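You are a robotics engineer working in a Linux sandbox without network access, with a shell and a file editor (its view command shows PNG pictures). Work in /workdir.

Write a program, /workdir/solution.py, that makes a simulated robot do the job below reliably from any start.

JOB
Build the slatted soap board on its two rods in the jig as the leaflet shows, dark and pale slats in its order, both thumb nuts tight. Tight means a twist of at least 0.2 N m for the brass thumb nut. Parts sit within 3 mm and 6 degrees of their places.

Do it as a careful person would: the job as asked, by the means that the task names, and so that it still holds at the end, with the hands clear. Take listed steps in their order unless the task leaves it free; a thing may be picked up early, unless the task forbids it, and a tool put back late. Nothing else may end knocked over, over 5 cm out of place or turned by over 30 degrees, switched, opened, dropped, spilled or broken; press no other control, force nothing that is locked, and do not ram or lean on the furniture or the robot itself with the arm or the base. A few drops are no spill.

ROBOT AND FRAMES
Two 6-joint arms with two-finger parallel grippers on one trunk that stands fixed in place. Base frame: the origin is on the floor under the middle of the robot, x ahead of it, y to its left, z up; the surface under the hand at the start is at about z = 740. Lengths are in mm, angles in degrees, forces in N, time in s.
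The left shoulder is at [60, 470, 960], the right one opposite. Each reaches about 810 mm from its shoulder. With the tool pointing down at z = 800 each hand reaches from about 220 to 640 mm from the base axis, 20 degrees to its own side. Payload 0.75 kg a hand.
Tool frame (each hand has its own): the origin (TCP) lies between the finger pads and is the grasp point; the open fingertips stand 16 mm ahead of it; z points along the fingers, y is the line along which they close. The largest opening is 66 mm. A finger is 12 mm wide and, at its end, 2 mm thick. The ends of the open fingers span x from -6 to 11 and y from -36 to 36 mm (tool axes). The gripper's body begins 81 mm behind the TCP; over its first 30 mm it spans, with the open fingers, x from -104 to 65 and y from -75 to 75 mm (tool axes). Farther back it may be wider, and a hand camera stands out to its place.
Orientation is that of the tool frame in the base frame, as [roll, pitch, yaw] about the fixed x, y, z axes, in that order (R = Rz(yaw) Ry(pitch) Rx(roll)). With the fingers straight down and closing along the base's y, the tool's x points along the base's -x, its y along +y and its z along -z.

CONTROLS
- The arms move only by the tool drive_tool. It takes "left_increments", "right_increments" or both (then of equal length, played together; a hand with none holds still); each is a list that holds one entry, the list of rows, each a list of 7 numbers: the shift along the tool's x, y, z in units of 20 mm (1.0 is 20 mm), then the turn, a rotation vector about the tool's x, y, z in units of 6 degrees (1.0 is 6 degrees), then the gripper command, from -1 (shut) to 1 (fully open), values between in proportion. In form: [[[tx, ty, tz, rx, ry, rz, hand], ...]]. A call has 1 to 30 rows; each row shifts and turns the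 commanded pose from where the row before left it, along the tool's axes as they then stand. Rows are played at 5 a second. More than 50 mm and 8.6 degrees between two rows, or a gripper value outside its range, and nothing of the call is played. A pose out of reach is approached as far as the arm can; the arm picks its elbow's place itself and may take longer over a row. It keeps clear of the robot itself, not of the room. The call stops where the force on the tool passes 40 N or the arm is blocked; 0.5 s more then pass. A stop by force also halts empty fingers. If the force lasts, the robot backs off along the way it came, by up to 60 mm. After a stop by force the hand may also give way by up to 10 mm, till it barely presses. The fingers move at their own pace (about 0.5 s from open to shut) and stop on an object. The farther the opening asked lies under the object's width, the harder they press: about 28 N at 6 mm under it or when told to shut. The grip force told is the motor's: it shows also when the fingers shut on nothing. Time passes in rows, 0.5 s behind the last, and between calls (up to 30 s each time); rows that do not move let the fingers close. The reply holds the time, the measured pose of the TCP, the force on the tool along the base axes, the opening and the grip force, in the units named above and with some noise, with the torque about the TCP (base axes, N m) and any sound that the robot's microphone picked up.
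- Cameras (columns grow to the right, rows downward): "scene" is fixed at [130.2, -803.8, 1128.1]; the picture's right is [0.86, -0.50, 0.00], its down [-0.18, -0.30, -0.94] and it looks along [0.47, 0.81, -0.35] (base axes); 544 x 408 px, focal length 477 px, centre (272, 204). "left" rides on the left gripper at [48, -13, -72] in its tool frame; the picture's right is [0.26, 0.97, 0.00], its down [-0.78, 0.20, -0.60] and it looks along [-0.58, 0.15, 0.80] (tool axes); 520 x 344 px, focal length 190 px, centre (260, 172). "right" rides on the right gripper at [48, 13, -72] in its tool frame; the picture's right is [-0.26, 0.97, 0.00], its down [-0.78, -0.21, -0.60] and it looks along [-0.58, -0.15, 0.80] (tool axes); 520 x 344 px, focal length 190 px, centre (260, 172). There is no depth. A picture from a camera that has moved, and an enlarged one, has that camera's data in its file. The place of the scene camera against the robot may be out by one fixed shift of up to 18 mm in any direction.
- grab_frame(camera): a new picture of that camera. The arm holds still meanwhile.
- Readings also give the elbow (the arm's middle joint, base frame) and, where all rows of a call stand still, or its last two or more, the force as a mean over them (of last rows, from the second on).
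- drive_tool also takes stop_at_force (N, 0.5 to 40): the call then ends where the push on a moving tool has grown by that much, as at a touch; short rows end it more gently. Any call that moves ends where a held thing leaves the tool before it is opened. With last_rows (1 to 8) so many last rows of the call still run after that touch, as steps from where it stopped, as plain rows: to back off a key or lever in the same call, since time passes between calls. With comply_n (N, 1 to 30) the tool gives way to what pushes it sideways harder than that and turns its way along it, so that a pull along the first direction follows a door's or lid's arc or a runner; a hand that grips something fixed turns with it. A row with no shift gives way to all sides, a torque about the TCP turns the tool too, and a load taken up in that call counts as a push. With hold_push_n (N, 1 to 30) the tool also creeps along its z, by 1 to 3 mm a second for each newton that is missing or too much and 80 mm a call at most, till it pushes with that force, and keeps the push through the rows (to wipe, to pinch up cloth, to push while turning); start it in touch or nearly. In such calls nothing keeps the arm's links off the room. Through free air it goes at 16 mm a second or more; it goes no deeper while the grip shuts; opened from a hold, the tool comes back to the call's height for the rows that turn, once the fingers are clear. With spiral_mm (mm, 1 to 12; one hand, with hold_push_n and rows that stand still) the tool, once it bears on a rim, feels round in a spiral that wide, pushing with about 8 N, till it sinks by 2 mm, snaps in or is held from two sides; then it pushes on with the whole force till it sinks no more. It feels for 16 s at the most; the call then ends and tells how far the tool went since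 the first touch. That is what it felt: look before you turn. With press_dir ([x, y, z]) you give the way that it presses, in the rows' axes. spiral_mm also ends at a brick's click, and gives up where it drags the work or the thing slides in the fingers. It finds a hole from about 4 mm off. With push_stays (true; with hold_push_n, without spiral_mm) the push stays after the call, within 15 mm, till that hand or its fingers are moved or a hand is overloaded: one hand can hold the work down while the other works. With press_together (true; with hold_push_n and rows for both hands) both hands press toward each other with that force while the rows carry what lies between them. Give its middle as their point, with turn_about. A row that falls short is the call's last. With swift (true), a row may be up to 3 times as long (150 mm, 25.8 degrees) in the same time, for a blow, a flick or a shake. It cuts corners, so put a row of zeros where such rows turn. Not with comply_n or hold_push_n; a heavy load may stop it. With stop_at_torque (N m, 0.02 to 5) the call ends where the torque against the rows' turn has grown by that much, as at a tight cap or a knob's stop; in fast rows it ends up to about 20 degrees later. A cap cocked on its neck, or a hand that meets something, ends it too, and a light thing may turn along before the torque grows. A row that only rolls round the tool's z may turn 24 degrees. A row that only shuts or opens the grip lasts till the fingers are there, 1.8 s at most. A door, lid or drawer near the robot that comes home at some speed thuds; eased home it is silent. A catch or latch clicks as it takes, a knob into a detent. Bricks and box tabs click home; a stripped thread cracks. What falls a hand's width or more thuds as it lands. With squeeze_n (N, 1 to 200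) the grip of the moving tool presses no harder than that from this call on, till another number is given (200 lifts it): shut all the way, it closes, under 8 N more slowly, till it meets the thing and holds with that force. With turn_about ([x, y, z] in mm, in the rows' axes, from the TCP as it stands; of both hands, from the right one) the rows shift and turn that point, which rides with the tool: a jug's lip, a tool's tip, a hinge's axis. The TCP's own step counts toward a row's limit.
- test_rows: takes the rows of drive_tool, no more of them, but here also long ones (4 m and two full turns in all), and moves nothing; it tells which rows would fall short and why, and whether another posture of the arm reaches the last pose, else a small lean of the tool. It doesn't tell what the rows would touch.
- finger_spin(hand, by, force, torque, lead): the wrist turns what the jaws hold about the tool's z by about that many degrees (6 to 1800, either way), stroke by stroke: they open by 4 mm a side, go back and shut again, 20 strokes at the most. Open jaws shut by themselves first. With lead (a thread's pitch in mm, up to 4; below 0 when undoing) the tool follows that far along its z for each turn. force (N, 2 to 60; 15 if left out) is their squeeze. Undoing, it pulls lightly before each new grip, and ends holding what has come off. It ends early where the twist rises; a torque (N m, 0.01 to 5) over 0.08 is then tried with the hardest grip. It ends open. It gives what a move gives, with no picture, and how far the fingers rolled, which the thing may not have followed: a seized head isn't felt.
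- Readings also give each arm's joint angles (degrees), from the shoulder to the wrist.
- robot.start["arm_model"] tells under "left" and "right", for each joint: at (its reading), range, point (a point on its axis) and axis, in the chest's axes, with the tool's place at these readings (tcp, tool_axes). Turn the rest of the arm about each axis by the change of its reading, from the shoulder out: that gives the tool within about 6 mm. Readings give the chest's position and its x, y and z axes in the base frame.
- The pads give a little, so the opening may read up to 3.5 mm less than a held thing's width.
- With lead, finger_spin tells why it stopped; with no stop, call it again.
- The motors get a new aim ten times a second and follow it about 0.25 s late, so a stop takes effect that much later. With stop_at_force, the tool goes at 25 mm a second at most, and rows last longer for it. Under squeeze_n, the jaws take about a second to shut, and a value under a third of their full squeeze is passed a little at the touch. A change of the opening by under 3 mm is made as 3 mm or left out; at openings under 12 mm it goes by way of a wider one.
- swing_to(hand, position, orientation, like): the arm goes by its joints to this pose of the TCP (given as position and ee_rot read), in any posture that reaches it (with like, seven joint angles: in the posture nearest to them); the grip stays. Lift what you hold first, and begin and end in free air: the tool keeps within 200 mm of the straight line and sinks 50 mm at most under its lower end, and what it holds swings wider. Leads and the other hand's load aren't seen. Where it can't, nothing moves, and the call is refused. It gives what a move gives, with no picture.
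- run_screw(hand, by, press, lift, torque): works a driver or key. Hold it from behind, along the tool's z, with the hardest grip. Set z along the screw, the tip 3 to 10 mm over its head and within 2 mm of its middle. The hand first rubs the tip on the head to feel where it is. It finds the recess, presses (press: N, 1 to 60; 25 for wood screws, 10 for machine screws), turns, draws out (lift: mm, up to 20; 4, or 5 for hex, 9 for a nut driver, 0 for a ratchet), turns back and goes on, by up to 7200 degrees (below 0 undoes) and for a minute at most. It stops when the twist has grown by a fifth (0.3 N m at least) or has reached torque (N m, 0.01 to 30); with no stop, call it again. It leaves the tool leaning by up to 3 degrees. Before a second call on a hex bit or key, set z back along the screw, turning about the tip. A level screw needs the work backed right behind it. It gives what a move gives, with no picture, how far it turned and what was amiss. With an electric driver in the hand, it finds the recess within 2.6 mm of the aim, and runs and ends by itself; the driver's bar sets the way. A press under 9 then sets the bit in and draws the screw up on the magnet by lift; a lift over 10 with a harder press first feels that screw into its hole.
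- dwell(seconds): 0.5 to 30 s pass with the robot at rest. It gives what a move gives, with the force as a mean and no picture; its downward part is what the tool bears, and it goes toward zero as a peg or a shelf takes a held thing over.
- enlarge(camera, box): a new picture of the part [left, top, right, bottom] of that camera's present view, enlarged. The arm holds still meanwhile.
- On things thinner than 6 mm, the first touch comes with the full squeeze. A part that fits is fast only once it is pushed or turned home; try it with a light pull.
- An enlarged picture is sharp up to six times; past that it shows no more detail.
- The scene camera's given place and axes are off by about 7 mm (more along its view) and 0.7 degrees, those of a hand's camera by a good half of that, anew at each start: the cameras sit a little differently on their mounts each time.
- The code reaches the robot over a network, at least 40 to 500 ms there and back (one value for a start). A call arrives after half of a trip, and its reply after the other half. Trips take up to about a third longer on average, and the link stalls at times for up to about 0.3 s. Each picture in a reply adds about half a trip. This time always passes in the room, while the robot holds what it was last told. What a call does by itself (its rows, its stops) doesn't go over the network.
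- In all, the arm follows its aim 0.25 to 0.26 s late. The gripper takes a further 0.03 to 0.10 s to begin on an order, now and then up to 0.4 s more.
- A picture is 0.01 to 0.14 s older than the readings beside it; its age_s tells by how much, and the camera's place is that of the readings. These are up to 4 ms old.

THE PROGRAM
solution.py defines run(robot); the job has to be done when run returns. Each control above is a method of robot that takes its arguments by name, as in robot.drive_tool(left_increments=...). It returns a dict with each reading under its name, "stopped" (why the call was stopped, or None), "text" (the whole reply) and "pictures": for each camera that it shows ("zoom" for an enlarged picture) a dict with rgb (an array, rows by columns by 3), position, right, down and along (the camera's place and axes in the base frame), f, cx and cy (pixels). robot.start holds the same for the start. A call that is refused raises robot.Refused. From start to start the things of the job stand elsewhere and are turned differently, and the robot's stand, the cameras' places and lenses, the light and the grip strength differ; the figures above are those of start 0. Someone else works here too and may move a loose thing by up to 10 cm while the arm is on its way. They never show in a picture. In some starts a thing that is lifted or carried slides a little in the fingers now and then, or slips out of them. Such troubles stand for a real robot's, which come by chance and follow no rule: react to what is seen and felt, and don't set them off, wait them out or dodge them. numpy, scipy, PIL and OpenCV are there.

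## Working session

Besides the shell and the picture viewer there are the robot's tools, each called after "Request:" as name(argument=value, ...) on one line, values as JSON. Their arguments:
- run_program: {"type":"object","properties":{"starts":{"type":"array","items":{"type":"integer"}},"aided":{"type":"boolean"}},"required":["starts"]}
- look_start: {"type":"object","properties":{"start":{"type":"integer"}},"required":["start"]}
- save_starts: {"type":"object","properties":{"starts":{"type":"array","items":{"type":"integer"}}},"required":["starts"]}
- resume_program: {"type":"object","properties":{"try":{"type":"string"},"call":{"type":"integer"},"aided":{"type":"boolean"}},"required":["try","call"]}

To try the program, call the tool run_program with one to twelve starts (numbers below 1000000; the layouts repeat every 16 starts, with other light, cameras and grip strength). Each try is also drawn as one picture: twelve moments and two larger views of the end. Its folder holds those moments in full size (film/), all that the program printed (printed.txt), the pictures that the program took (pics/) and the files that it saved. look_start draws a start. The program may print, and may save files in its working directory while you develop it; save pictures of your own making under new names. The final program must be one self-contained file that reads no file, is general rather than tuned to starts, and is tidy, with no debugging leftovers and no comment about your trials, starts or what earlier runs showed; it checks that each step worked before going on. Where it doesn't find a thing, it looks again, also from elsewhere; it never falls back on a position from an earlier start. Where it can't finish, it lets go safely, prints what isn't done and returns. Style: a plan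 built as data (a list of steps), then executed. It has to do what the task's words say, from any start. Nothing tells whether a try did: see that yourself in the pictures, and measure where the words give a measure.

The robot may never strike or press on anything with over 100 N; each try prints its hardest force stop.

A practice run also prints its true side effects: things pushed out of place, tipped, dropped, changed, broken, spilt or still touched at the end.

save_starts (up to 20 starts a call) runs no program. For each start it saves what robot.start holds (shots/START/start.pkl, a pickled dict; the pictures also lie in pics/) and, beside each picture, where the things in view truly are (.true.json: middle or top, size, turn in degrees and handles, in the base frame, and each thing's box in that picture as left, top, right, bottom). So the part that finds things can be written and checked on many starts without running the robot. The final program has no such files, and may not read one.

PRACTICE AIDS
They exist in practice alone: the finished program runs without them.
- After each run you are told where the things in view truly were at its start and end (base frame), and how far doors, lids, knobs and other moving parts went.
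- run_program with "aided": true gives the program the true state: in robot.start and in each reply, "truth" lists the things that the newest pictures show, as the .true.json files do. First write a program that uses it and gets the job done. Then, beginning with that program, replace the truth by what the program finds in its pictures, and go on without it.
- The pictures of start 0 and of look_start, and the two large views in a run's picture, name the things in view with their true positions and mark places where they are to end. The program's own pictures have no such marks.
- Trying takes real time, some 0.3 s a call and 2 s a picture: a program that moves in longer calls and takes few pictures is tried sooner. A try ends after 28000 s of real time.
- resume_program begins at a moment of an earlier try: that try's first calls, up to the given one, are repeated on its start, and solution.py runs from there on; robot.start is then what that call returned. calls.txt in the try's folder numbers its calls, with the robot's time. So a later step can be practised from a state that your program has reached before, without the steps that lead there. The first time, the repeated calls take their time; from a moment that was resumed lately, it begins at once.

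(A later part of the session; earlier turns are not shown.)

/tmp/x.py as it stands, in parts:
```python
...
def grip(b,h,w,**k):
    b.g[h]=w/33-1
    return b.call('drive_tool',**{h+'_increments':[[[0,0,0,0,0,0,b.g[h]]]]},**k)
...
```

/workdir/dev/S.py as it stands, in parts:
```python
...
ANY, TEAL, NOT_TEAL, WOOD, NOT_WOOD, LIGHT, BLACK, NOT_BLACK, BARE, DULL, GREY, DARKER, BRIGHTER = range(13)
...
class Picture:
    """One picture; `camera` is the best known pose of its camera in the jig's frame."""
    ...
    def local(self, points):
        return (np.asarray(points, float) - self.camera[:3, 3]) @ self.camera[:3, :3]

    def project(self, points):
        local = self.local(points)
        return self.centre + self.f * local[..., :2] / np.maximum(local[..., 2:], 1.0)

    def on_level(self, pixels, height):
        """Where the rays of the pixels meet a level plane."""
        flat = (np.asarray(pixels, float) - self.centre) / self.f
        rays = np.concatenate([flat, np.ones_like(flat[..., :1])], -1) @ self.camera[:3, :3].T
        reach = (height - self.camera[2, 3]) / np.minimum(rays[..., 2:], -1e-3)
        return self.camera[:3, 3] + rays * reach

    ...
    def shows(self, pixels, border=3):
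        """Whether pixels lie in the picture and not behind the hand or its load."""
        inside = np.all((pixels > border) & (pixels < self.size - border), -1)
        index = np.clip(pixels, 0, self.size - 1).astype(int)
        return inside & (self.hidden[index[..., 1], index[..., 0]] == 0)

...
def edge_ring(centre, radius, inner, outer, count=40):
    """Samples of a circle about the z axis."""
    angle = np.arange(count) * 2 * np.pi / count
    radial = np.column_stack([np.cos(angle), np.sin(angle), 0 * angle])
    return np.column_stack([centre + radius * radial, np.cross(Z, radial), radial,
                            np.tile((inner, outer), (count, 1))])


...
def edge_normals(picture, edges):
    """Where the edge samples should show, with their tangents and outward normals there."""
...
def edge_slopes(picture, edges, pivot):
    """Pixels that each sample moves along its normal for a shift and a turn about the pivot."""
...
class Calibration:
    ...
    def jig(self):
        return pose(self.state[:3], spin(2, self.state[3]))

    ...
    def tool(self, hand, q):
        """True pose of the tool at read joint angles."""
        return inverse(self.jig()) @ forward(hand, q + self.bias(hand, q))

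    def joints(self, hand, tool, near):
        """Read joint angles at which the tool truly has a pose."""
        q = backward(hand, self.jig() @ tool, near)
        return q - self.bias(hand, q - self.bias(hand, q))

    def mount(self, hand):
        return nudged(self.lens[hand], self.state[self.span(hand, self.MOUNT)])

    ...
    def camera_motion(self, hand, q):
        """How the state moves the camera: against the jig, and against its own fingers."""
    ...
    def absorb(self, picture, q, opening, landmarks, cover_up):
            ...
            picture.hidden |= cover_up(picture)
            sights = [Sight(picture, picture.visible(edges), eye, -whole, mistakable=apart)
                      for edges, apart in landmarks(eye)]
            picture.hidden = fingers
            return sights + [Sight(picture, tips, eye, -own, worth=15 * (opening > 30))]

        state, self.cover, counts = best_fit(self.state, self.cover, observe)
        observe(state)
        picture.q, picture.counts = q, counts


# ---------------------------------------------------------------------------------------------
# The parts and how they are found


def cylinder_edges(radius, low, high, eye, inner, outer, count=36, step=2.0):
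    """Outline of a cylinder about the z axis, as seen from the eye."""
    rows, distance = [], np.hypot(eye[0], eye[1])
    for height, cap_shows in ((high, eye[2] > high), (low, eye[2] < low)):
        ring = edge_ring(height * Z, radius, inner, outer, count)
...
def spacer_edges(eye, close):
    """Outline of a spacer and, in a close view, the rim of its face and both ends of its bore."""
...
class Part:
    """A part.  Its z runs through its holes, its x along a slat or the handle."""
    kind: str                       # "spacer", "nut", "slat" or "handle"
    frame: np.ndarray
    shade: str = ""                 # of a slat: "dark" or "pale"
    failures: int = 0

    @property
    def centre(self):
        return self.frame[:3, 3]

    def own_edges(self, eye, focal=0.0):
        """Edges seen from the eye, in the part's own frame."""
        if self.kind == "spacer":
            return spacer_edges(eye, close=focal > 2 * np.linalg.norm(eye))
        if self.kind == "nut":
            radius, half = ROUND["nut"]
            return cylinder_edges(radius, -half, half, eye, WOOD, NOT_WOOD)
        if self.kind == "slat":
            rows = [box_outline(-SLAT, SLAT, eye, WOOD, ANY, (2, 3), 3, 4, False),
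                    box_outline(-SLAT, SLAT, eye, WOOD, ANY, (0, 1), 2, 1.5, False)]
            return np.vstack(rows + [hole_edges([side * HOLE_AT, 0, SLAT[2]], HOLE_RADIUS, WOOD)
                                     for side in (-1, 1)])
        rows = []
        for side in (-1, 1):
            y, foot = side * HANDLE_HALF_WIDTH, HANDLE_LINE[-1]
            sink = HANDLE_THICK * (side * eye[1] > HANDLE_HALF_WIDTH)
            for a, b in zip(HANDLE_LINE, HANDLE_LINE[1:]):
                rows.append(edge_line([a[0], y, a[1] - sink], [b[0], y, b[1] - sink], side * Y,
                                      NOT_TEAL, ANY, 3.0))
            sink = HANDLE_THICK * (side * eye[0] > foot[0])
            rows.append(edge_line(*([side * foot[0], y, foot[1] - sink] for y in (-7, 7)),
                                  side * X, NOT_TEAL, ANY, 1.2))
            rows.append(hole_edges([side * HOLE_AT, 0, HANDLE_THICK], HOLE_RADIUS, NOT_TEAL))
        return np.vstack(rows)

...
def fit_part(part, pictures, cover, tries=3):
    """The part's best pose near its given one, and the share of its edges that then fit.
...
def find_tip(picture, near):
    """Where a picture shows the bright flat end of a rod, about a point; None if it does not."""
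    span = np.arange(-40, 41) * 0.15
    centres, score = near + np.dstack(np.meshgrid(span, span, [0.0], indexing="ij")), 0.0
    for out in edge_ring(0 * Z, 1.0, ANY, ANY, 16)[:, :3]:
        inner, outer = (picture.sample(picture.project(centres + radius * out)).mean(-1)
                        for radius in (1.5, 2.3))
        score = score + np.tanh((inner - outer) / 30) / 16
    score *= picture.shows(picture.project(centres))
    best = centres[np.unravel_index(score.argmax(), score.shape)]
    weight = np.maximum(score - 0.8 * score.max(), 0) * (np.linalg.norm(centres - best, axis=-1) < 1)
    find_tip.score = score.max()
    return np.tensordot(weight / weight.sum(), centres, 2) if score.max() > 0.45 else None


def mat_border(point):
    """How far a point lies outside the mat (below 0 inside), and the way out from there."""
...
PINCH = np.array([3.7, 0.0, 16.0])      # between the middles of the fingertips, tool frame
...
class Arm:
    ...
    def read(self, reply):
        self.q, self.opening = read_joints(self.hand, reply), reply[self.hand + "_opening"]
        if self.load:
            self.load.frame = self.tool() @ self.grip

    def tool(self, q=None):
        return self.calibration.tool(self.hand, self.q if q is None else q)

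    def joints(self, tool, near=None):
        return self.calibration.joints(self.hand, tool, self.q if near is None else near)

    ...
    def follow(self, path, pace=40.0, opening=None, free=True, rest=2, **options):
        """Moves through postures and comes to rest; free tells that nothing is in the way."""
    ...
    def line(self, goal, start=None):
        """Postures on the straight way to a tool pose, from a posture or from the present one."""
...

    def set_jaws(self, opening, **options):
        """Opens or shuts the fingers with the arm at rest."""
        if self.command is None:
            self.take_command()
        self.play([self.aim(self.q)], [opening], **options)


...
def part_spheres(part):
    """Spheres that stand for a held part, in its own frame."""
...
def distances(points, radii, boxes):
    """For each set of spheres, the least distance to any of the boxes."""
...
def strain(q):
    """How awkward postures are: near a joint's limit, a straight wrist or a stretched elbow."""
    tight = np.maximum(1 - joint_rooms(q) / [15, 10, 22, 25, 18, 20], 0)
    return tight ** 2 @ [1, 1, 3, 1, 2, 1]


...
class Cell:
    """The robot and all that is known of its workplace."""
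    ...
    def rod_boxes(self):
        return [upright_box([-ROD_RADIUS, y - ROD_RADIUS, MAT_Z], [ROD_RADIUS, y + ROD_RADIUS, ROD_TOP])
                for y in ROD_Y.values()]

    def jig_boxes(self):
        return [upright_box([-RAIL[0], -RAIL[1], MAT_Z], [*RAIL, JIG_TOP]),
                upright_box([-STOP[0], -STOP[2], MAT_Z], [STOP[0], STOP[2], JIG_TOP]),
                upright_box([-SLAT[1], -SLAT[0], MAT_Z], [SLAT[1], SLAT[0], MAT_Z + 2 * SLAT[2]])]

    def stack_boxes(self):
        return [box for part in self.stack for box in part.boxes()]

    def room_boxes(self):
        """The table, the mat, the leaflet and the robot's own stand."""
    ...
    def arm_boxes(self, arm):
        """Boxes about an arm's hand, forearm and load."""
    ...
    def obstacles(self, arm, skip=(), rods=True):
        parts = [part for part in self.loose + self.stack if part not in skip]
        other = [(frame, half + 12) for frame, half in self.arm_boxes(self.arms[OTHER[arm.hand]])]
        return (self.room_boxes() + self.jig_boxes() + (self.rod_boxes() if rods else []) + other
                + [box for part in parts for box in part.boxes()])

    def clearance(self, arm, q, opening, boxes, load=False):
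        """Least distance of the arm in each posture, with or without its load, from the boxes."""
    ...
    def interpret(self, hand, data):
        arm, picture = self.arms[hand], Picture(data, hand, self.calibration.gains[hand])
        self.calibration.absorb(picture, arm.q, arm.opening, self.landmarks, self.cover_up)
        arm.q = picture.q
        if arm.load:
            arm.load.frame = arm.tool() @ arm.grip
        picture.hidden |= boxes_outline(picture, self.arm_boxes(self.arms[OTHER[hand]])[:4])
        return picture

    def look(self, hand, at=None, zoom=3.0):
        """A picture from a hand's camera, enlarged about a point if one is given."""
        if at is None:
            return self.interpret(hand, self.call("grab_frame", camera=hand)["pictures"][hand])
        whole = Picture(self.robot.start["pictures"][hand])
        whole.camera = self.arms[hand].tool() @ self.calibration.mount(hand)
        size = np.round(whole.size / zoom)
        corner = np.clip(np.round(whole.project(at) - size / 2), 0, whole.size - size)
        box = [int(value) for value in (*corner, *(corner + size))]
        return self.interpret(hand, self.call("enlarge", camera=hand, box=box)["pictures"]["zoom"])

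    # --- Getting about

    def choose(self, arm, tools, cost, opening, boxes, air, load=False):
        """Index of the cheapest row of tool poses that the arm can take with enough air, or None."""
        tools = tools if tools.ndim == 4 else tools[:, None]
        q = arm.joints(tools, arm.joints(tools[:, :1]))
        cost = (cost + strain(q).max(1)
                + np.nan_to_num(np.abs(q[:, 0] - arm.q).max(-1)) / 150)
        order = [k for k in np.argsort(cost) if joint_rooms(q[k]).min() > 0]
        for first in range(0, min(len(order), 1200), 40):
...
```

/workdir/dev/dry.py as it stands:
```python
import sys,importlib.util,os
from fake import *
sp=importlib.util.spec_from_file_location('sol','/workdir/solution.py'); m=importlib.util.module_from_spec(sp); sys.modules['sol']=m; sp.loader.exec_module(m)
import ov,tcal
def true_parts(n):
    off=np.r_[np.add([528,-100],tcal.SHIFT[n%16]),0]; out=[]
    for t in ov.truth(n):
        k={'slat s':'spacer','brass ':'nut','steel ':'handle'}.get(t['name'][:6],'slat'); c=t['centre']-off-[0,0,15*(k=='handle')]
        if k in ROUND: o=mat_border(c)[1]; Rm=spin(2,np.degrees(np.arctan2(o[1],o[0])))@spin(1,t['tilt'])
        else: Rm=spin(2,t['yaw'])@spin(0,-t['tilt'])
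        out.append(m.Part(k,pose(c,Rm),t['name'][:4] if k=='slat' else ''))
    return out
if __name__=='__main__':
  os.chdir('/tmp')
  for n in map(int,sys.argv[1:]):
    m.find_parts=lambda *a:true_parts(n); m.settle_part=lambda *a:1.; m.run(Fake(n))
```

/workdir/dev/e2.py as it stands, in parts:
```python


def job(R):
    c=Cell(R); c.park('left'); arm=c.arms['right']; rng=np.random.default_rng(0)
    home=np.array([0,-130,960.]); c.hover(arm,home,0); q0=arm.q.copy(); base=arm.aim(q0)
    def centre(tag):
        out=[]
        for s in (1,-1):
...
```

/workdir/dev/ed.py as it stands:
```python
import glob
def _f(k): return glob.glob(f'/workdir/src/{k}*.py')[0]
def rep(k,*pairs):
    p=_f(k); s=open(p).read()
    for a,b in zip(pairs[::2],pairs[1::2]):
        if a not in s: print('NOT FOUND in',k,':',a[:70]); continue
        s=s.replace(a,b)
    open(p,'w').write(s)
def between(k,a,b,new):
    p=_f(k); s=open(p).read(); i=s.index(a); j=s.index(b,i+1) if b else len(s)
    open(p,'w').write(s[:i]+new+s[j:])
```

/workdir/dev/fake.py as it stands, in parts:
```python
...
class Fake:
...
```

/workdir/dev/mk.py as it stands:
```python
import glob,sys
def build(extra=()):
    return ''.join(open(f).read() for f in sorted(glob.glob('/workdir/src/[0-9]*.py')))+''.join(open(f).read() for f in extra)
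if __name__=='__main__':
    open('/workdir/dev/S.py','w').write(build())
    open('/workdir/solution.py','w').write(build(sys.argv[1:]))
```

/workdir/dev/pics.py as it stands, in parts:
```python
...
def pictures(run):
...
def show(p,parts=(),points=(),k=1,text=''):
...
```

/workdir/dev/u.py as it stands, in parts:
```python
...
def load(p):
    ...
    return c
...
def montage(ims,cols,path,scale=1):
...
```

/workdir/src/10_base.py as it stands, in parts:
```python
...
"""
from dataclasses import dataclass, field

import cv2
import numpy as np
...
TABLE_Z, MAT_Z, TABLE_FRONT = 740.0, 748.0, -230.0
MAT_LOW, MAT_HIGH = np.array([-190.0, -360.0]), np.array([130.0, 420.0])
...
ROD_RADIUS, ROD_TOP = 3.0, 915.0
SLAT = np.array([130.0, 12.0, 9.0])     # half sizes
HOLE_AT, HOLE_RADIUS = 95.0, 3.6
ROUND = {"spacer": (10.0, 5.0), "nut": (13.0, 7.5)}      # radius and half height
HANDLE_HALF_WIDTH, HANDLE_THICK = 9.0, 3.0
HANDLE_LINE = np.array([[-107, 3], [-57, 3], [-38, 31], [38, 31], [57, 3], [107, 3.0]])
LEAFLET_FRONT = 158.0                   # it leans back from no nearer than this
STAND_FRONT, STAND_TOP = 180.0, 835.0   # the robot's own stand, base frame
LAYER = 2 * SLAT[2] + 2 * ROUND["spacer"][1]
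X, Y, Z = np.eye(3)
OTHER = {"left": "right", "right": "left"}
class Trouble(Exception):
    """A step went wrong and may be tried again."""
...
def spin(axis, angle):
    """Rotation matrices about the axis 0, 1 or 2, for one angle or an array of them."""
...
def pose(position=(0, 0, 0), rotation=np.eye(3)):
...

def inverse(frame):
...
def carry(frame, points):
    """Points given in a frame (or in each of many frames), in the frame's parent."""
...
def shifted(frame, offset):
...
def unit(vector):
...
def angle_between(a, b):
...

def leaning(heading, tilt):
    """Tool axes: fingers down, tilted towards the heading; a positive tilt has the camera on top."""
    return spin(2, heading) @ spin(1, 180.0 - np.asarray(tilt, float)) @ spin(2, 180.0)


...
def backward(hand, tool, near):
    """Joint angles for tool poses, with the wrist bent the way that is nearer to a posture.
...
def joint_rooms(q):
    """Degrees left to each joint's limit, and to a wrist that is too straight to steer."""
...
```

View /tmp/a.png

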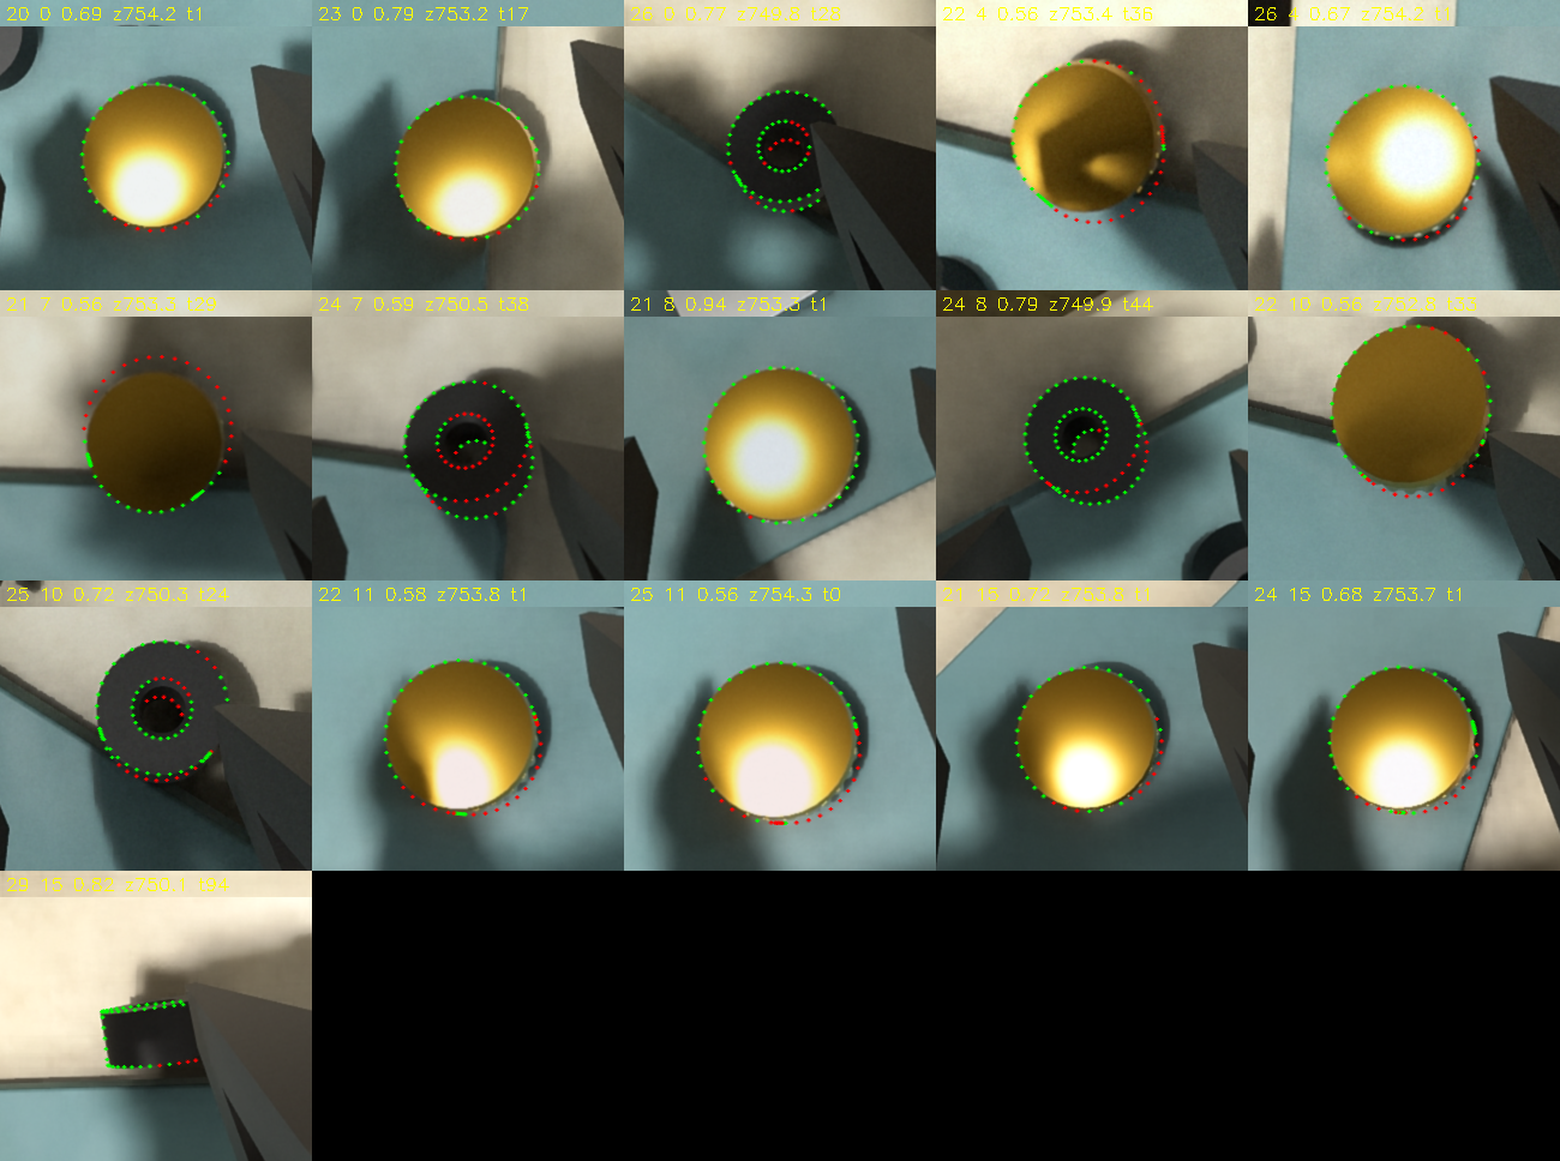

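```bash
cd /workdir/dev; python3 - <<'EOF'
from ed import *
rep(40,'''            return cylinder_edges(radius, -half, half, eye, WOOD, NOT_WOOD)
''','''            if close and abs(unit(eye)[2]) > 0.4:
                return edge_ring(half * np.sign(eye[2]) * Z, NUT_FACE, NOT_TEAL, ANY, 60)
            return cylinder_edges(radius - 0.4, 1 - half, half, eye, WOOD, NOT_WOOD)
''','''        if self.kind == "spacer":
            return spacer_edges(eye, close=focal > 2 * np.linalg.norm(eye))
''','''        close = focal > 2 * np.linalg.norm(eye)
        if self.kind == "spacer":
            return spacer_edges(eye, close)
''')
rep(10,"HANDLE_HALF_WIDTH, HANDLE_THICK","NUT_FACE = 12.3                         # radius of a nut's flat top\nHANDLE_HALF_WIDTH, HANDLE_THICK") if 0 else None
s=open('../src/10_base.py').read()
s=s.replace("HANDLE_HALF_WIDTH, HANDLE_THICK = ","NUT_FACE = 12.3                         # radius of a nut's flat top\nHANDLE_HALF_WIDTH, HANDLE_THICK = "); open('../src/10_base.py','w').write(s)
EOF
python3 mk.py logrobot.py e2.py; cat > t3.py <<'EOF'
from pics import *
ims=[]
for s in (0,4,7,8,10,11,15):
    run=f'../runs/007_start{s}'; P=pictures(run); Z_=[p for p in P if not p.d['load'] and p.f>300][:-2]
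    loose=pickle.load(open(run+'/log.pkl','rb'))[1][0][1]
    for p in Z_:
        c=p.on_level(np.array([260.,172]),758); k,sh,f=min(loose,key=lambda l:np.linalg.norm(l[2][:3,3]-c))
        if k!='nut': continue
        part=Part(k,f.copy()); part.frame,sh=fit_part(part,[p],np.diag([3,3,5,8,8,.1])**2,6)
        d=p.camera[2,3]-763; d2=p.camera[2,3]-part.centre[2]-7.5
        print(s,'%.2f'%sh,part.centre,part.frame[:3,2],'radius %.2f'%(12.3*d/d2),mat_border(part.centre)[0].round())
EOF
python3 t3.py; python3 - <<'EOF'
import sys; sys.path.insert(0,'/workdir/dev')
from u import *
import glob
ims=[]
for s in (0,4,7,11,15,10):
    f=sorted(glob.glob(f'/workdir/runs/007_start{s}/pics/*scene.png'))[0]; ims.append(f)
montage(ims,3,'/tmp/a.png')
EOF
```

```text
0 1.00 [ -31.54 -297.82  758.82] [ 0.09 -0.09  0.99] radius 12.65 -62.0
0 0.98 [-187.76 -307.8   757.03] [0.01 0.   1.  ] radius 12.46 -2.0
4 0.97 [ 143.41 -225.87  756.76] [ 0.57 -0.36  0.74] radius 12.45 13.0
4 0.97 [-165.92  -32.65  758.83] [-0.1  -0.1   0.99] radius 12.67 -24.0
7 0.98 [ 139.34 -303.15  750.14] [ 0.4  -0.07  0.91] radius 11.75 9.0
8 1.00 [-173.64  -85.82  758.  ] [-0.02 -0.12  0.99] radius 12.58 -16.0
10 0.87 [ 145.42 -336.22  757.97] [ 0.62 -0.11  0.77] radius 12.60 15.0
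11 0.97 [  34.77 -312.01  757.79] [ 0.04 -0.06  1.  ] radius 12.56 -48.0
11 0.95 [-115.3  -233.94  757.81] [ 0.04 -0.08  1.  ] radius 12.57 -75.0
15 0.98 [  96.03 -266.3   758.45] [ 0.08 -0.08  0.99] radius 12.61 -34.0
15 0.95 [-174.04 -178.73  758.45] [-0.01 -0.12  0.99] radius 12.62 -16.0
```

View /tmp/a.png

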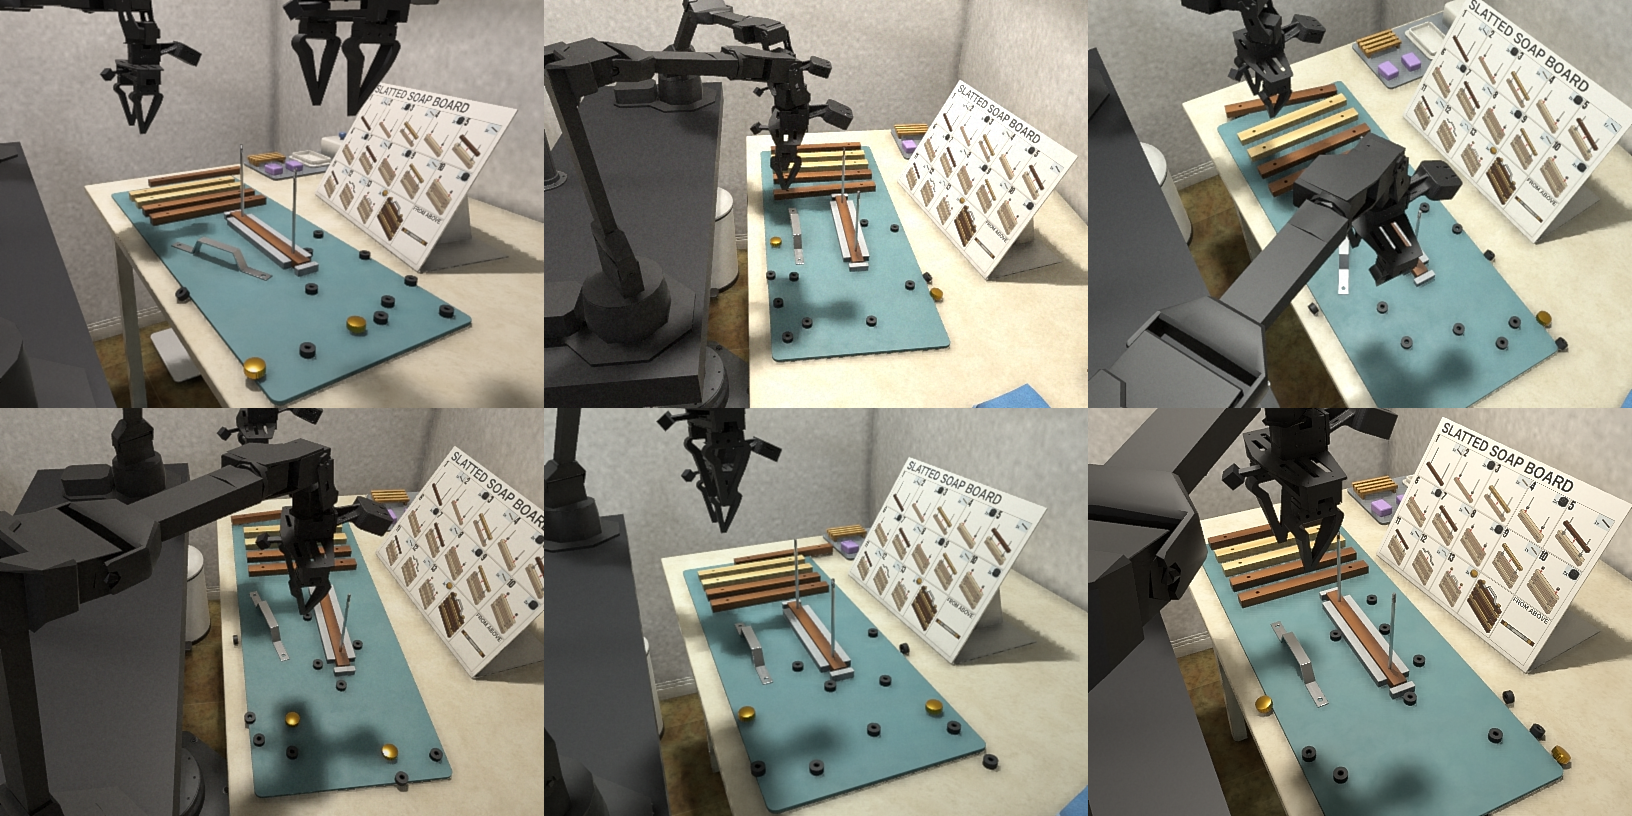

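```bash
cd /workdir/dev; python3 - <<'EOF'
from ed import *
rep(10,"NUT_FACE = 12.3 ","NUT_FACE = 12.55","from dataclasses import dataclass, field\n","from dataclasses import dataclass\nfrom itertools import product\n")
rep(30,'''        picture.q, picture.counts = q, counts
''','''        picture.q, picture.counts = q, counts

    def pin(self, picture, seen, true):
        """Learns from the last picture showing a known point where another should show."""
        cross, eye = edge_ring(true, 0.0, ANY, ANY, 4)[:2], picture.camera[:3, 3]
        slopes = edge_slopes(picture, cross, eye) @ -self.camera_motion(picture.hand, picture.q)[0]
        miss = edge_normals(picture, cross)[2] @ (picture.project(seen) - picture.project(true))
        gain = self.cover @ slopes.T @ np.linalg.inv(slopes @ self.cover @ slopes.T + 0.3 * np.eye(2))
        self.state, self.cover = self.state + gain @ miss, self.cover - gain @ slopes @ self.cover
        picture.camera = self.tool(picture.hand, picture.q) @ self.mount(picture.hand)
''')
rep(40,'''    def own_edges(self, eye, focal=0.0):''','''    @property
    def width(self):
        return 2 * HALF_WIDTH[self.kind]

    def own_holes(self):
        """The lower ends of the holes, in the part's own frame."""
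        places = [0.0] if self.kind in ROUND else [-HOLE_AT, HOLE_AT]
        return np.array([[x, 0.0, UNDERSIDE[self.kind]] for x in places])

    def holes(self):
        return carry(self.frame, self.own_holes())

    def own_edges(self, eye, focal=0.0):''',"    find_tip.score = score.max()\n","")
rep(10,"LEAFLET_FRONT = ",'''HALF_WIDTH = {"spacer": 10.0, "nut": 13.0, "slat": 12.0, "handle": 9.0}
UNDERSIDE = {"spacer": -5.0, "nut": -7.5, "slat": -9.0, "handle": 0.0}
HEIGHT = {"spacer": 10.0, "nut": 15.0, "slat": 18.0, "handle": 3.0}      # at the holes
LEAFLET_FRONT = ''',"LAYER = 2 * SLAT[2] + 2 * ROUND[\"spacer\"][1]\n","",
"def leaning(heading, tilt):",'''def combinations(*values):
    """All combinations of the values, one array for each list of them."""
    return np.array(list(product(*values)), float).T


def leaning(heading, tilt):''')
rep(50,'''    def set_jaws(self, opening, **options):''','''    def put(self, frame, pace=20.0, **options):
        """Takes the load straight to a pose."""
        stopped = self.follow(self.line(frame @ inverse(self.grip)), pace, **options)
        if stopped:
            raise Trouble(f"the {self.hand} arm was stopped: {stopped}")

    def settle(self, goal, point, tolerance, tries=4, **options):
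        """Goes to a tool pose, and again until a point of the tool's frame is near enough to its place."""
        for _ in range(tries):
            stopped = self.follow(self.line(goal), 20.0, **options)
            if stopped:
                raise Trouble(f"the {self.hand} arm was stopped: {stopped}")
            miss = carry(self.tool(), point) - carry(goal, point)
            if np.hypot(miss[0], miss[1]) < tolerance and abs(miss[2]) < 1.5 * tolerance + 0.5:
                break

    def set_jaws(self, opening, **options):''',
"            cover = self.band_cover","            cover = self.band_cover") 
rep(60,'''    # --- Getting about
''','''    def gaze(self, hand, points, whole=True, tip=None):
        """Pictures of a hand's camera: the whole view and enlarged ones of those points that it shows.

        If the last of them shows the tip of the given rod, that sharpens the calibration.
        """
        pictures, view = [self.look(hand)] if whole else [], self.view(hand)
        for point in points:
            if view.local(point)[2] > 30 and view.shows(view.project(point), 12):
                zoom = np.clip(np.linalg.norm(view.local(point)) / 38, 3.0, 6.0)
                pictures.append(self.look(hand, point, zoom))
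        if tip is not None and len(pictures) > whole:
            seen = find_tip(pictures[-1], tip)
            if seen is not None and np.linalg.norm(seen - tip) < 2.5:
                self.calibration.pin(pictures[-1], seen, tip)
                self.arms[hand].carry_load()
        for picture in pictures:
            picture.camera = pictures[-1].camera
        return pictures

    # --- Getting about
''','''        whole = Picture(self.robot.start["pictures"][hand])
        whole.camera = self.arms[hand].tool() @ self.calibration.mount(hand)
''','''        whole = self.view(hand)
''','''    def look(self, hand, at=None''','''    def view(self, hand):
        """A stand-in for the picture that a hand's camera would take now."""
        picture = Picture(self.robot.start["pictures"][hand])
        picture.camera = self.arms[hand].tool() @ self.calibration.mount(hand)
        return picture

    def look(self, hand, at=None''','''        if arm.load:
            arm.load.frame = arm.tool() @ arm.grip
        picture.hidden''','''        arm.carry_load()
        picture.hidden''')
rep(50,'''        if self.load:
            self.load.frame = self.tool() @ self.grip
''','''        self.carry_load()

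    def carry_load(self):
        if self.load:
            self.load.frame = self.tool() @ self.grip
''')
EOF
cat > ../src/70_plans.py <<'EOF'


# ---------------------------------------------------------------------------------------------
# Planning how a part is taken and where it goes

HOVER, ENTRY = 30.0, 7.0        # heights over a lying part and over the tip of a rod
FINGER_GAP = {"spacer": 1.3, "nut": 3.5, "slat": 2.0, "handle": 21.0}   # over the part's underside


def symmetries(kind, step=15, flips=True):
    """Turns that leave a part looking the same."""
    turns = spin(2, np.arange(0, 360, step if kind in ROUND else 180))
    if kind == "spacer" and flips:
        turns = np.concatenate([turns, spin(0, 180) @ turns])
    return pose(rotation=turns)


def grasp_styles(kind):
    """Poses of the tool in a part's frame, and how much each of them is disliked."""
    if kind in ROUND:
        tilt, rise = combinations(range(-78, 79, 4), (0, 2.5))
        along = 4.4 * np.sin(np.radians(tilt))
        cost = np.minimum(((tilt - 38) / 14) ** 2, 1.5 + np.abs(np.abs(tilt) - 38) / 15) + rise
    elif kind == "slat":
        tilt, along = combinations(range(-56, 57, 4), (-116, -108, -100, -50, 0))
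        rise, cost = 0.0, ((tilt - 36) / 25) ** 2 + np.abs(along + 108) / 25
    else:
        tilt, along = combinations(range(-56, 57, 4), (-18, 0, 18))
        rise, cost = 0.0, ((tilt - 32) / 25) ** 2 + np.abs(along - np.sign(tilt) * 6) / 40
    height = UNDERSIDE[kind] + FINGER_GAP[kind] + rise + 4.75 * np.abs(np.sin(np.radians(tilt)))
    return pose(np.column_stack([along, 0 * along, height]), leaning(0, tilt)) @ pose(-PINCH), cost


def drawn_back(tool, distance=HOVER):
    """Tool poses raised as steeply as they can be without going along the line of the grip."""
    across = tool[..., :3, 1]
    return shifted(tool, distance * unit(Z - across[..., 2:] * across))


def stroke_courses(seat):
    """Rows of a nut's poses along one stroke, clockwise from above; long strokes cost less."""
    heading, stroke = combinations(range(0, 360, 10), (120, 100, 80, 65, 50, 35))
    turns = spin(2, heading[:, None] + stroke[:, None] * np.linspace(0.5, -0.5, 5))
    return seat @ pose(rotation=turns), 240 / stroke


def threading_courses(kind, seat):
    """Rows of a part's poses from over the rods to where it is let go; low ones cost less."""
    entry = ROD_TOP + ENTRY - seat[2, 3] - UNDERSIDE[kind]
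    if kind == "nut":
        return stroke_courses(shifted(seat, (entry - ENTRY) * Z))
    turned = seat @ symmetries(kind, 10, flips=False)
    drops = [drop for drop in (2, 15, 30, 45, 60) if drop < max(entry - 30, 3)]
    return (np.concatenate([pose(np.linspace(entry, drop, 3)[:, None] * Z) @ turned[:, None]
                            for drop in drops]), np.repeat(drops, len(turned)) / 20)


def resting_courses(kind, spot):
    """Rows of poses that put a part down on the mat; a round one may lean, for it falls flat."""
    if kind in ROUND:
        heading, lean = combinations(range(0, 360, 15), range(-40, 41, 10))
        radius, half = ROUND[kind]
        rise = radius * np.abs(np.sin(np.radians(lean))) + half * (np.cos(np.radians(lean)) - 1)
        low = shifted(spot @ pose(rotation=spin(2, heading) @ spin(1, lean)), (rise[:, None] + 2) * Z)
    else:
        lean, low = np.zeros(2), shifted(spot @ symmetries(kind), 2 * Z)
    return np.stack([shifted(low, HOVER * Z), low], 1), (lean / 25) ** 2


@dataclass
class Move:
    """How an arm takes a part, and the poses through which it leads the part at the end."""
    arm: Arm
    part: Part
    taken: np.ndarray               # the part's frame, turned by one of its symmetries
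    style: np.ndarray               # the tool in that frame
    opening: float
    course: np.ndarray
    cost: float


def awkwardness(arm, tools):
    """Strain of the arm at the worst of each row of tool poses; infinite if out of reach."""
    q = backward(arm.hand, arm.calibration.jig() @ tools, arm.q)
    return np.where(joint_rooms(q).min((-1, -2)) > 0, strain(q).max(-1), np.inf)


def plan_move(cell, arm, part, courses, course_costs):
    """The best way for an arm to take a part and lead it along one of the courses, or None."""
    styles, style_costs = grasp_styles(part.kind)
    leaving = awkwardness(arm, courses @ styles[:, None, None]) + course_costs
    frames = part.frame @ symmetries(part.kind)
    tools = frames[:, None] @ styles
    tools = np.stack([tools, drawn_back(tools)], 2)
    taking = awkwardness(arm, tools) + style_costs + 2 * np.abs(tools[:, :, 0, 2, 1])
    least = taking + leaving.min(1)
    order = np.argsort(least, axis=None)[:min(np.isfinite(least).sum(), 600)]
    boxes, ends, best = cell.obstacles(arm, [part], alone=True), {}, None
    for k, j in zip(*np.unravel_index(order, least.shape)):
        if best and least[k, j] > best.cost - 0.3:
            break
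        q = arm.joints(tools[k, j])
        if ends.get(j, 0) is None or joint_rooms(q).min() <= 0:
            continue
        air = next((air for air in (14, 8) if cell.clearance(
            arm, q, part.width + air, boxes).min() > 0.5), None)
        if air is None:
            continue
        if j not in ends:
            ends[j] = cell.choose(arm, courses @ styles[j], course_costs, part.width + 8, boxes, 1.5)
        if ends[j] is not None:
            cost = taking[k, j] + leaving[j, ends[j]] + (14 - air) / 6
            if best is None or cost < best.cost:
                best = Move(arm, part, frames[k], styles[j], part.width + air, courses[ends[j]], cost)
    return best


def plan_threading(cell, part, seat):
    """The better of the two arms' ways to take a part straight to its seat, or None."""
    courses = threading_courses(part.kind, seat)
    moves = [plan_move(cell, arm, part, *courses) for arm in cell.arms.values()]
    return min(filter(None, moves), key=lambda move: move.cost, default=None)


def free_spots(cell, part):
    """The part as it would lie at free places of the mat, the nearest to the robot's middle first."""
    headings = (0,) if part.kind in ROUND else range(0, 180, 30)
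    x, y, heading = combinations(range(-160, 100, 25), range(-320, 390, 25), headings)
    frames = pose(np.column_stack([x, y, 0 * x + MAT_Z - UNDERSIDE[part.kind]]), spin(2, heading))
    spheres = part_spheres(part)
    points = carry(frames, spheres[:, :3])
    boxes = cell.jig_boxes() + [box for other in cell.loose if other is not part for box in other.boxes()]
    free = ((distances(points, spheres[:, 3], boxes) > 24)
            & np.all((points[..., :2] > MAT_LOW + 20) & (points[..., :2] < MAT_HIGH - 20), (1, 2)))
    middle = carry(inverse(cell.calibration.jig()), [380.0, 0.0, MAT_Z])
    spots = []
    for frame in sorted(frames[free], key=lambda frame: np.linalg.norm((frame[:3, 3] - middle) * [2, 1, 0])):
        if all(np.linalg.norm(frame - spot.frame, axis=0) @ [80, 0, 0, 1] > 55 for spot in spots):
            spots.append(Part(part.kind, frame, part.shade))
    return spots


def plan_shift(cell, part, seat):
    """A way to lay a part down at a place from which it can be taken to its seat, or None."""
    for spot in free_spots(cell, part)[:14]:
        courses = resting_courses(part.kind, spot.frame)
        moves = [plan_move(cell, arm, part, *courses) for arm in cell.arms.values()]
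        if any(moves) and plan_threading(cell, spot, seat):
            return min(filter(None, moves), key=lambda move: move.cost)
    return None
EOF
python3 - <<'EOF'
from ed import *
between(60,"    def obstacles(self","    def clearance",'''    def obstacles(self, arm, skip=(), alone=False):
        """All that an arm can hit; alone leaves out the other arm, which can make way."""
        loose = [(frame, half + [1.5, 1.5, 0]) for part in self.loose if part not in skip
                 for frame, half in part.boxes()]
        other = [(frame, half + 12) for frame, half in self.arm_boxes(self.arms[OTHER[arm.hand]])]
        return (self.room_boxes() + self.jig_boxes() + self.rod_boxes() + self.stack_boxes() + loose
                + ([] if alone else other))

''')
EOF
python3 mk.py logrobot.py e2.py
cat > feas.py <<'EOF'
import sys,time
from dry import *
np.set_printoptions(precision=1,suppress=True,linewidth=170)
def desc(mv):
    if mv is None: return '-'
    t=np.degrees(np.arctan2(mv.style[0,2],-mv.style[2,2])); h=lambda f:np.degrees(np.arctan2(f[1,0],f[0,0]))
    return f'{mv.arm.hand[0].upper()}{t:.0f}/{mv.cost:.0f}'
def seats():
    z=766.; out=[]
    for sh in ('pale','dark','dark','pale','dark'):
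        out+=[('spacer','',pose([0,y,z+5])) for y in (-95,95)]+[('slat',sh,pose([0,0,z+19],spin(2,90)))]; z+=28
    return out+[('handle','',pose([0,0,z],spin(2,90)))]+[('nut','',pose([0,y,z+10.5])) for y in (-95,95)]
for n in map(int,sys.argv[1:]):
    c=m.Cell(Fake(n)); c.loose=true_parts(n); t0=time.time(); out=[]
    import os
    f=f'../runs/007_start{n}/log.pkl'
    if os.path.exists(f): c.loose=[p for p in c.loose if p.kind!='nut']+[m.Part(k,fr,sh) for k,sh,fr in pickle.load(open(f,'rb'))[1][0][1] if k=='nut']
    for kind,sh,seat in seats():
        cand=sorted([p for p in c.loose if p.kind==kind and p.shade==sh],key=lambda p:np.linalg.norm(p.centre-seat[:3,3]))
        if not cand: out.append(kind+'?'); continue
        for p in cand:
            mv=m.plan_threading(c,p,seat)
            if mv: break
        if mv: 
            out.append(desc(mv)+(f'd{mv.course[-1][2,3]-seat[2,3]:.0f}' if kind!='nut' else 's%.0f'%(4*angle_between(mv.course[0][:3,0],mv.course[1][:3,0]))))
        else:
            for p in cand:
                mv=m.plan_shift(c,p,seat)
                if mv: break
            out.append('SHIFT'+desc(mv)+str(p.centre[:2])+'t%.0f'%angle_between(p.frame[:3,2],Z))
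        c.loose.remove(p); c.stack.append(m.Part(kind,seat))
        if kind=='slat': out.append('|')
    print(n,' '.join(out),'%.0fs'%(time.time()-t0),flush=True)
EOF
(python3 feas.py 0 1 2 3 4 5 6 7 > /tmp/f1 2>&1 &  python3 feas.py 8 9 10 11 12 13 14 15 > /tmp/f2 2>&1; wait); cat /tmp/f1 /tmp/f2
```

```text
NOT FOUND in 50 :             cover = self.band_cover
Traceback (most recent call last):
  File "/workdir/dev/feas.py", line 14, in <module>
    c=m.Cell(Fake(n)); c.loose=true_parts(n); t0=time.time(); out=[]
  File "/workdir/solution.py", line 1164, in __init__
    self.interpret(hand, robot.start["pictures"][hand])
    ~~~~~~~~~~~~~~^^^^^^^^^^^^^^^^^^^^^^^^^^^^^^^^^^^^^
  File "/workdir/solution.py", line 1536, in _interp
    PICS.append(dict(n=self.robot.n,hand=hand,camera=p.camera.copy(),tool=p.tool.copy(),q=p.q.copy(),opening=a.opening,counts=p.counts,state=self.calibration.state.copy(),load=(a.load.kind,a.grip.copy()) if a.load else None,gains=self.calibration.gains[hand]))
                       ^^^^^^^^^^^^
AttributeError: 'Fake' object has no attribute 'n'
Traceback (most recent call last):
  File "/workdir/dev/feas.py", line 14, in <module>
    c=m.Cell(Fake(n)); c.loose=true_parts(n); t0=time.time(); out=[]
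  File "/workdir/solution.py", line 1164, in __init__
    self.interpret(hand, robot.start["pictures"][hand])
    ~~~~~~~~~~~~~~^^^^^^^^^^^^^^^^^^^^^^^^^^^^^^^^^^^^^
  File "/workdir/solution.py", line 1536, in _interp
    PICS.append(dict(n=self.robot.n,hand=hand,camera=p.camera.copy(),tool=p.tool.copy(),q=p.q.copy(),opening=a.opening,counts=p.counts,state=self.calibration.state.copy(),load=(a.load.kind,a.grip.copy()) if a.load else None,gains=self.calibration.gains[hand]))
                       ^^^^^^^^^^^^
AttributeError: 'Fake' object has no attribute 'n'
```

```bash
cd /workdir/dev; python3 mk.py; export OMP_NUM_THREADS=1 OPENBLAS_NUM_THREADS=1; (python3 feas.py 0 1 2 3 4 5 6 7 > /tmp/f1 2>&1 &  python3 feas.py 8 9 10 11 12 13 14 15 > /tmp/f2 2>&1; wait); cat /tmp/f1 /tmp/f2
```

```text
0 R38/0d2 R38/0d2 L40/0d2 | R-2/6d45 R38/0d2 L36/0d2 | R38/0d2 R38/0d2 L36/0d2 | R38/0d2 R38/0d2 L40/0d2 | R38/0d2 R38/0d2 L44/1d2 | R28/0d2 R38/2s120 R-38/5s80 8s
1 R46/2d2 R-30/3d15 L28/0d2 | R38/0d2 R38/0d2 L28/1d15 | R38/0d2 R38/0d2 L28/1d2 | R38/0d2 R38/0d2 L28/1d2 | R38/0d2 R38/0d2 L28/1d2 | R32/0d2 nut? nut? 3s
2 R46/0d2 R38/0d2 L16/3d45 | R38/0d2 R38/0d2 L24/1d15 | R38/0d2 R38/0d2 L24/1d2 | R38/0d2 R38/0d2 L12/1d2 | R38/0d2 R38/0d2 L12/1d2 | R32/0d2 nut? nut? 2s
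3 R38/0d2 R46/1d2 L16/3d45 | R38/0d2 R38/0d2 L24/1d15 | R38/0d2 R38/0d2 L24/1d2 | R46/1d2 R38/0d2 L12/1d2 | R38/0d2 R38/0d2 L20/1d2 | R32/0d2 nut? nut? 3s
4 R-6/7d60 R38/0d2 L48/5d45 | R38/0d2 R38/0d2 R20/1d15 | R58/3d2 R38/0d2 L48/3d2 | R38/0d2 R38/0d2 L48/3d2 | R38/0d2 R38/0d2 L48/3d2 | R32/0d2 R34/2s120 R42/3s120 6s
5 R38/0d2 R38/0d2 L28/3d45 | R38/0d2 R38/0d2 L28/1d15 | R38/0d2 R38/0d2 L28/1d2 | R38/0d2 R38/0d2 L28/1d2 | R38/0d2 R38/0d2 L28/1d2 | R28/0d2 nut? nut? 2s
6 R38/0d2 R46/2d15 L44/1d2 | R38/0d2 R46/1d2 L44/1d2 | R38/0d2 R46/1d2 L48/0d2 | R38/0d2 R58/3d2 L48/0d2 | spacer? spacer? L48/0d2 | R52/1d2 R42/2s120 R-50/12s35 2s
7 R38/0d2 R38/0d2 L40/0d2 | R38/0d2 R42/0d2 L40/0d2 | R50/2d2 R38/0d2 L40/0d2 | R38/0d2 R38/0d2 L40/0d2 | R38/0d2 R46/1d2 L40/1d2 | R24/0d2 R46/5s120 SHIFT-[43.1 54.2]t0 25s
8 R38/0d2 R42/1d2 L52/4d45 | R38/0d2 R-38/2d2 L56/3d15 | R38/0d2 R38/0d2 L56/2d2 | R38/0d2 R38/0d2 L56/1d2 | R38/0d2 R38/0d2 L56/1d2 | R40/0d2 R-66/6s120 R-46/6s65 2s
9 R38/0d2 R-38/3d2 L16/3d45 | R38/0d2 R58/3d2 L12/2d15 | R38/0d2 R38/0d2 L20/1d2 | R38/0d2 R38/0d2 L12/1d2 | R38/0d2 R38/0d2 L12/1d2 | R32/0d2 nut? nut? 3s
10 R38/0d2 L38/0d2 L12/3d45 | R38/0d2 L38/0d2 L20/2d15 | R38/0d2 R42/0d2 L16/1d2 | R38/0d2 R42/0d2 L12/1d2 | R42/0d2 SHIFT-[45.  4.]t0 L16/1d2 | L32/0d2 R62/6s120 R-46/6s65 54s
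11 R38/0d2 L38/0d2 L12/3d45 | R38/0d2 R54/3d2 L20/1d15 | R38/0d2 R42/0d2 L20/1d2 | R38/0d2 R42/0d2 L12/1d2 | R38/0d2 SHIFT-[ 42. -71.]t0 L20/1d2 | R32/0d2 R38/2s120 R-46/7s50 56s
12 R-38/2d2 R38/0d2 L20/3d45 | R38/0d2 R38/0d2 L20/1d15 | R38/0d2 R38/0d2 L20/1d2 | R38/0d2 R38/0d2 L12/1d2 | R46/1d2 R38/0d2 L12/1d2 | R32/0d2 nut? nut? 3s
13 R38/0d2 L46/0d2 L12/3d45 | R38/0d2 R-74/8d2 L24/1d15 | R38/0d2 R58/2d2 L24/1d2 | R38/0d2 R38/0d2 L40/0d2 | R38/0d2 R38/0d2 L16/1d2 | R32/0d2 nut? nut? 3s
14 R38/0d2 L38/0d2 L12/3d45 | R38/0d2 L34/1d15 L36/0d2 | R38/0d2 R58/3d2 L16/1d2 | R38/0d2 R54/2d2 L12/1d2 | R38/0d2 R42/0d2 L20/1d2 | R32/0d2 nut? nut? 2s
15 R38/0d2 R38/0d2 L16/3d45 | R38/0d2 R62/3d2 L24/1d15 | R38/0d2 R38/0d2 L24/1d2 | R38/0d2 R38/0d2 L12/1d2 | R38/0d2 R38/0d2 L44/0d2 | R32/0d2 R38/2s120 R42/3s80 2s
```

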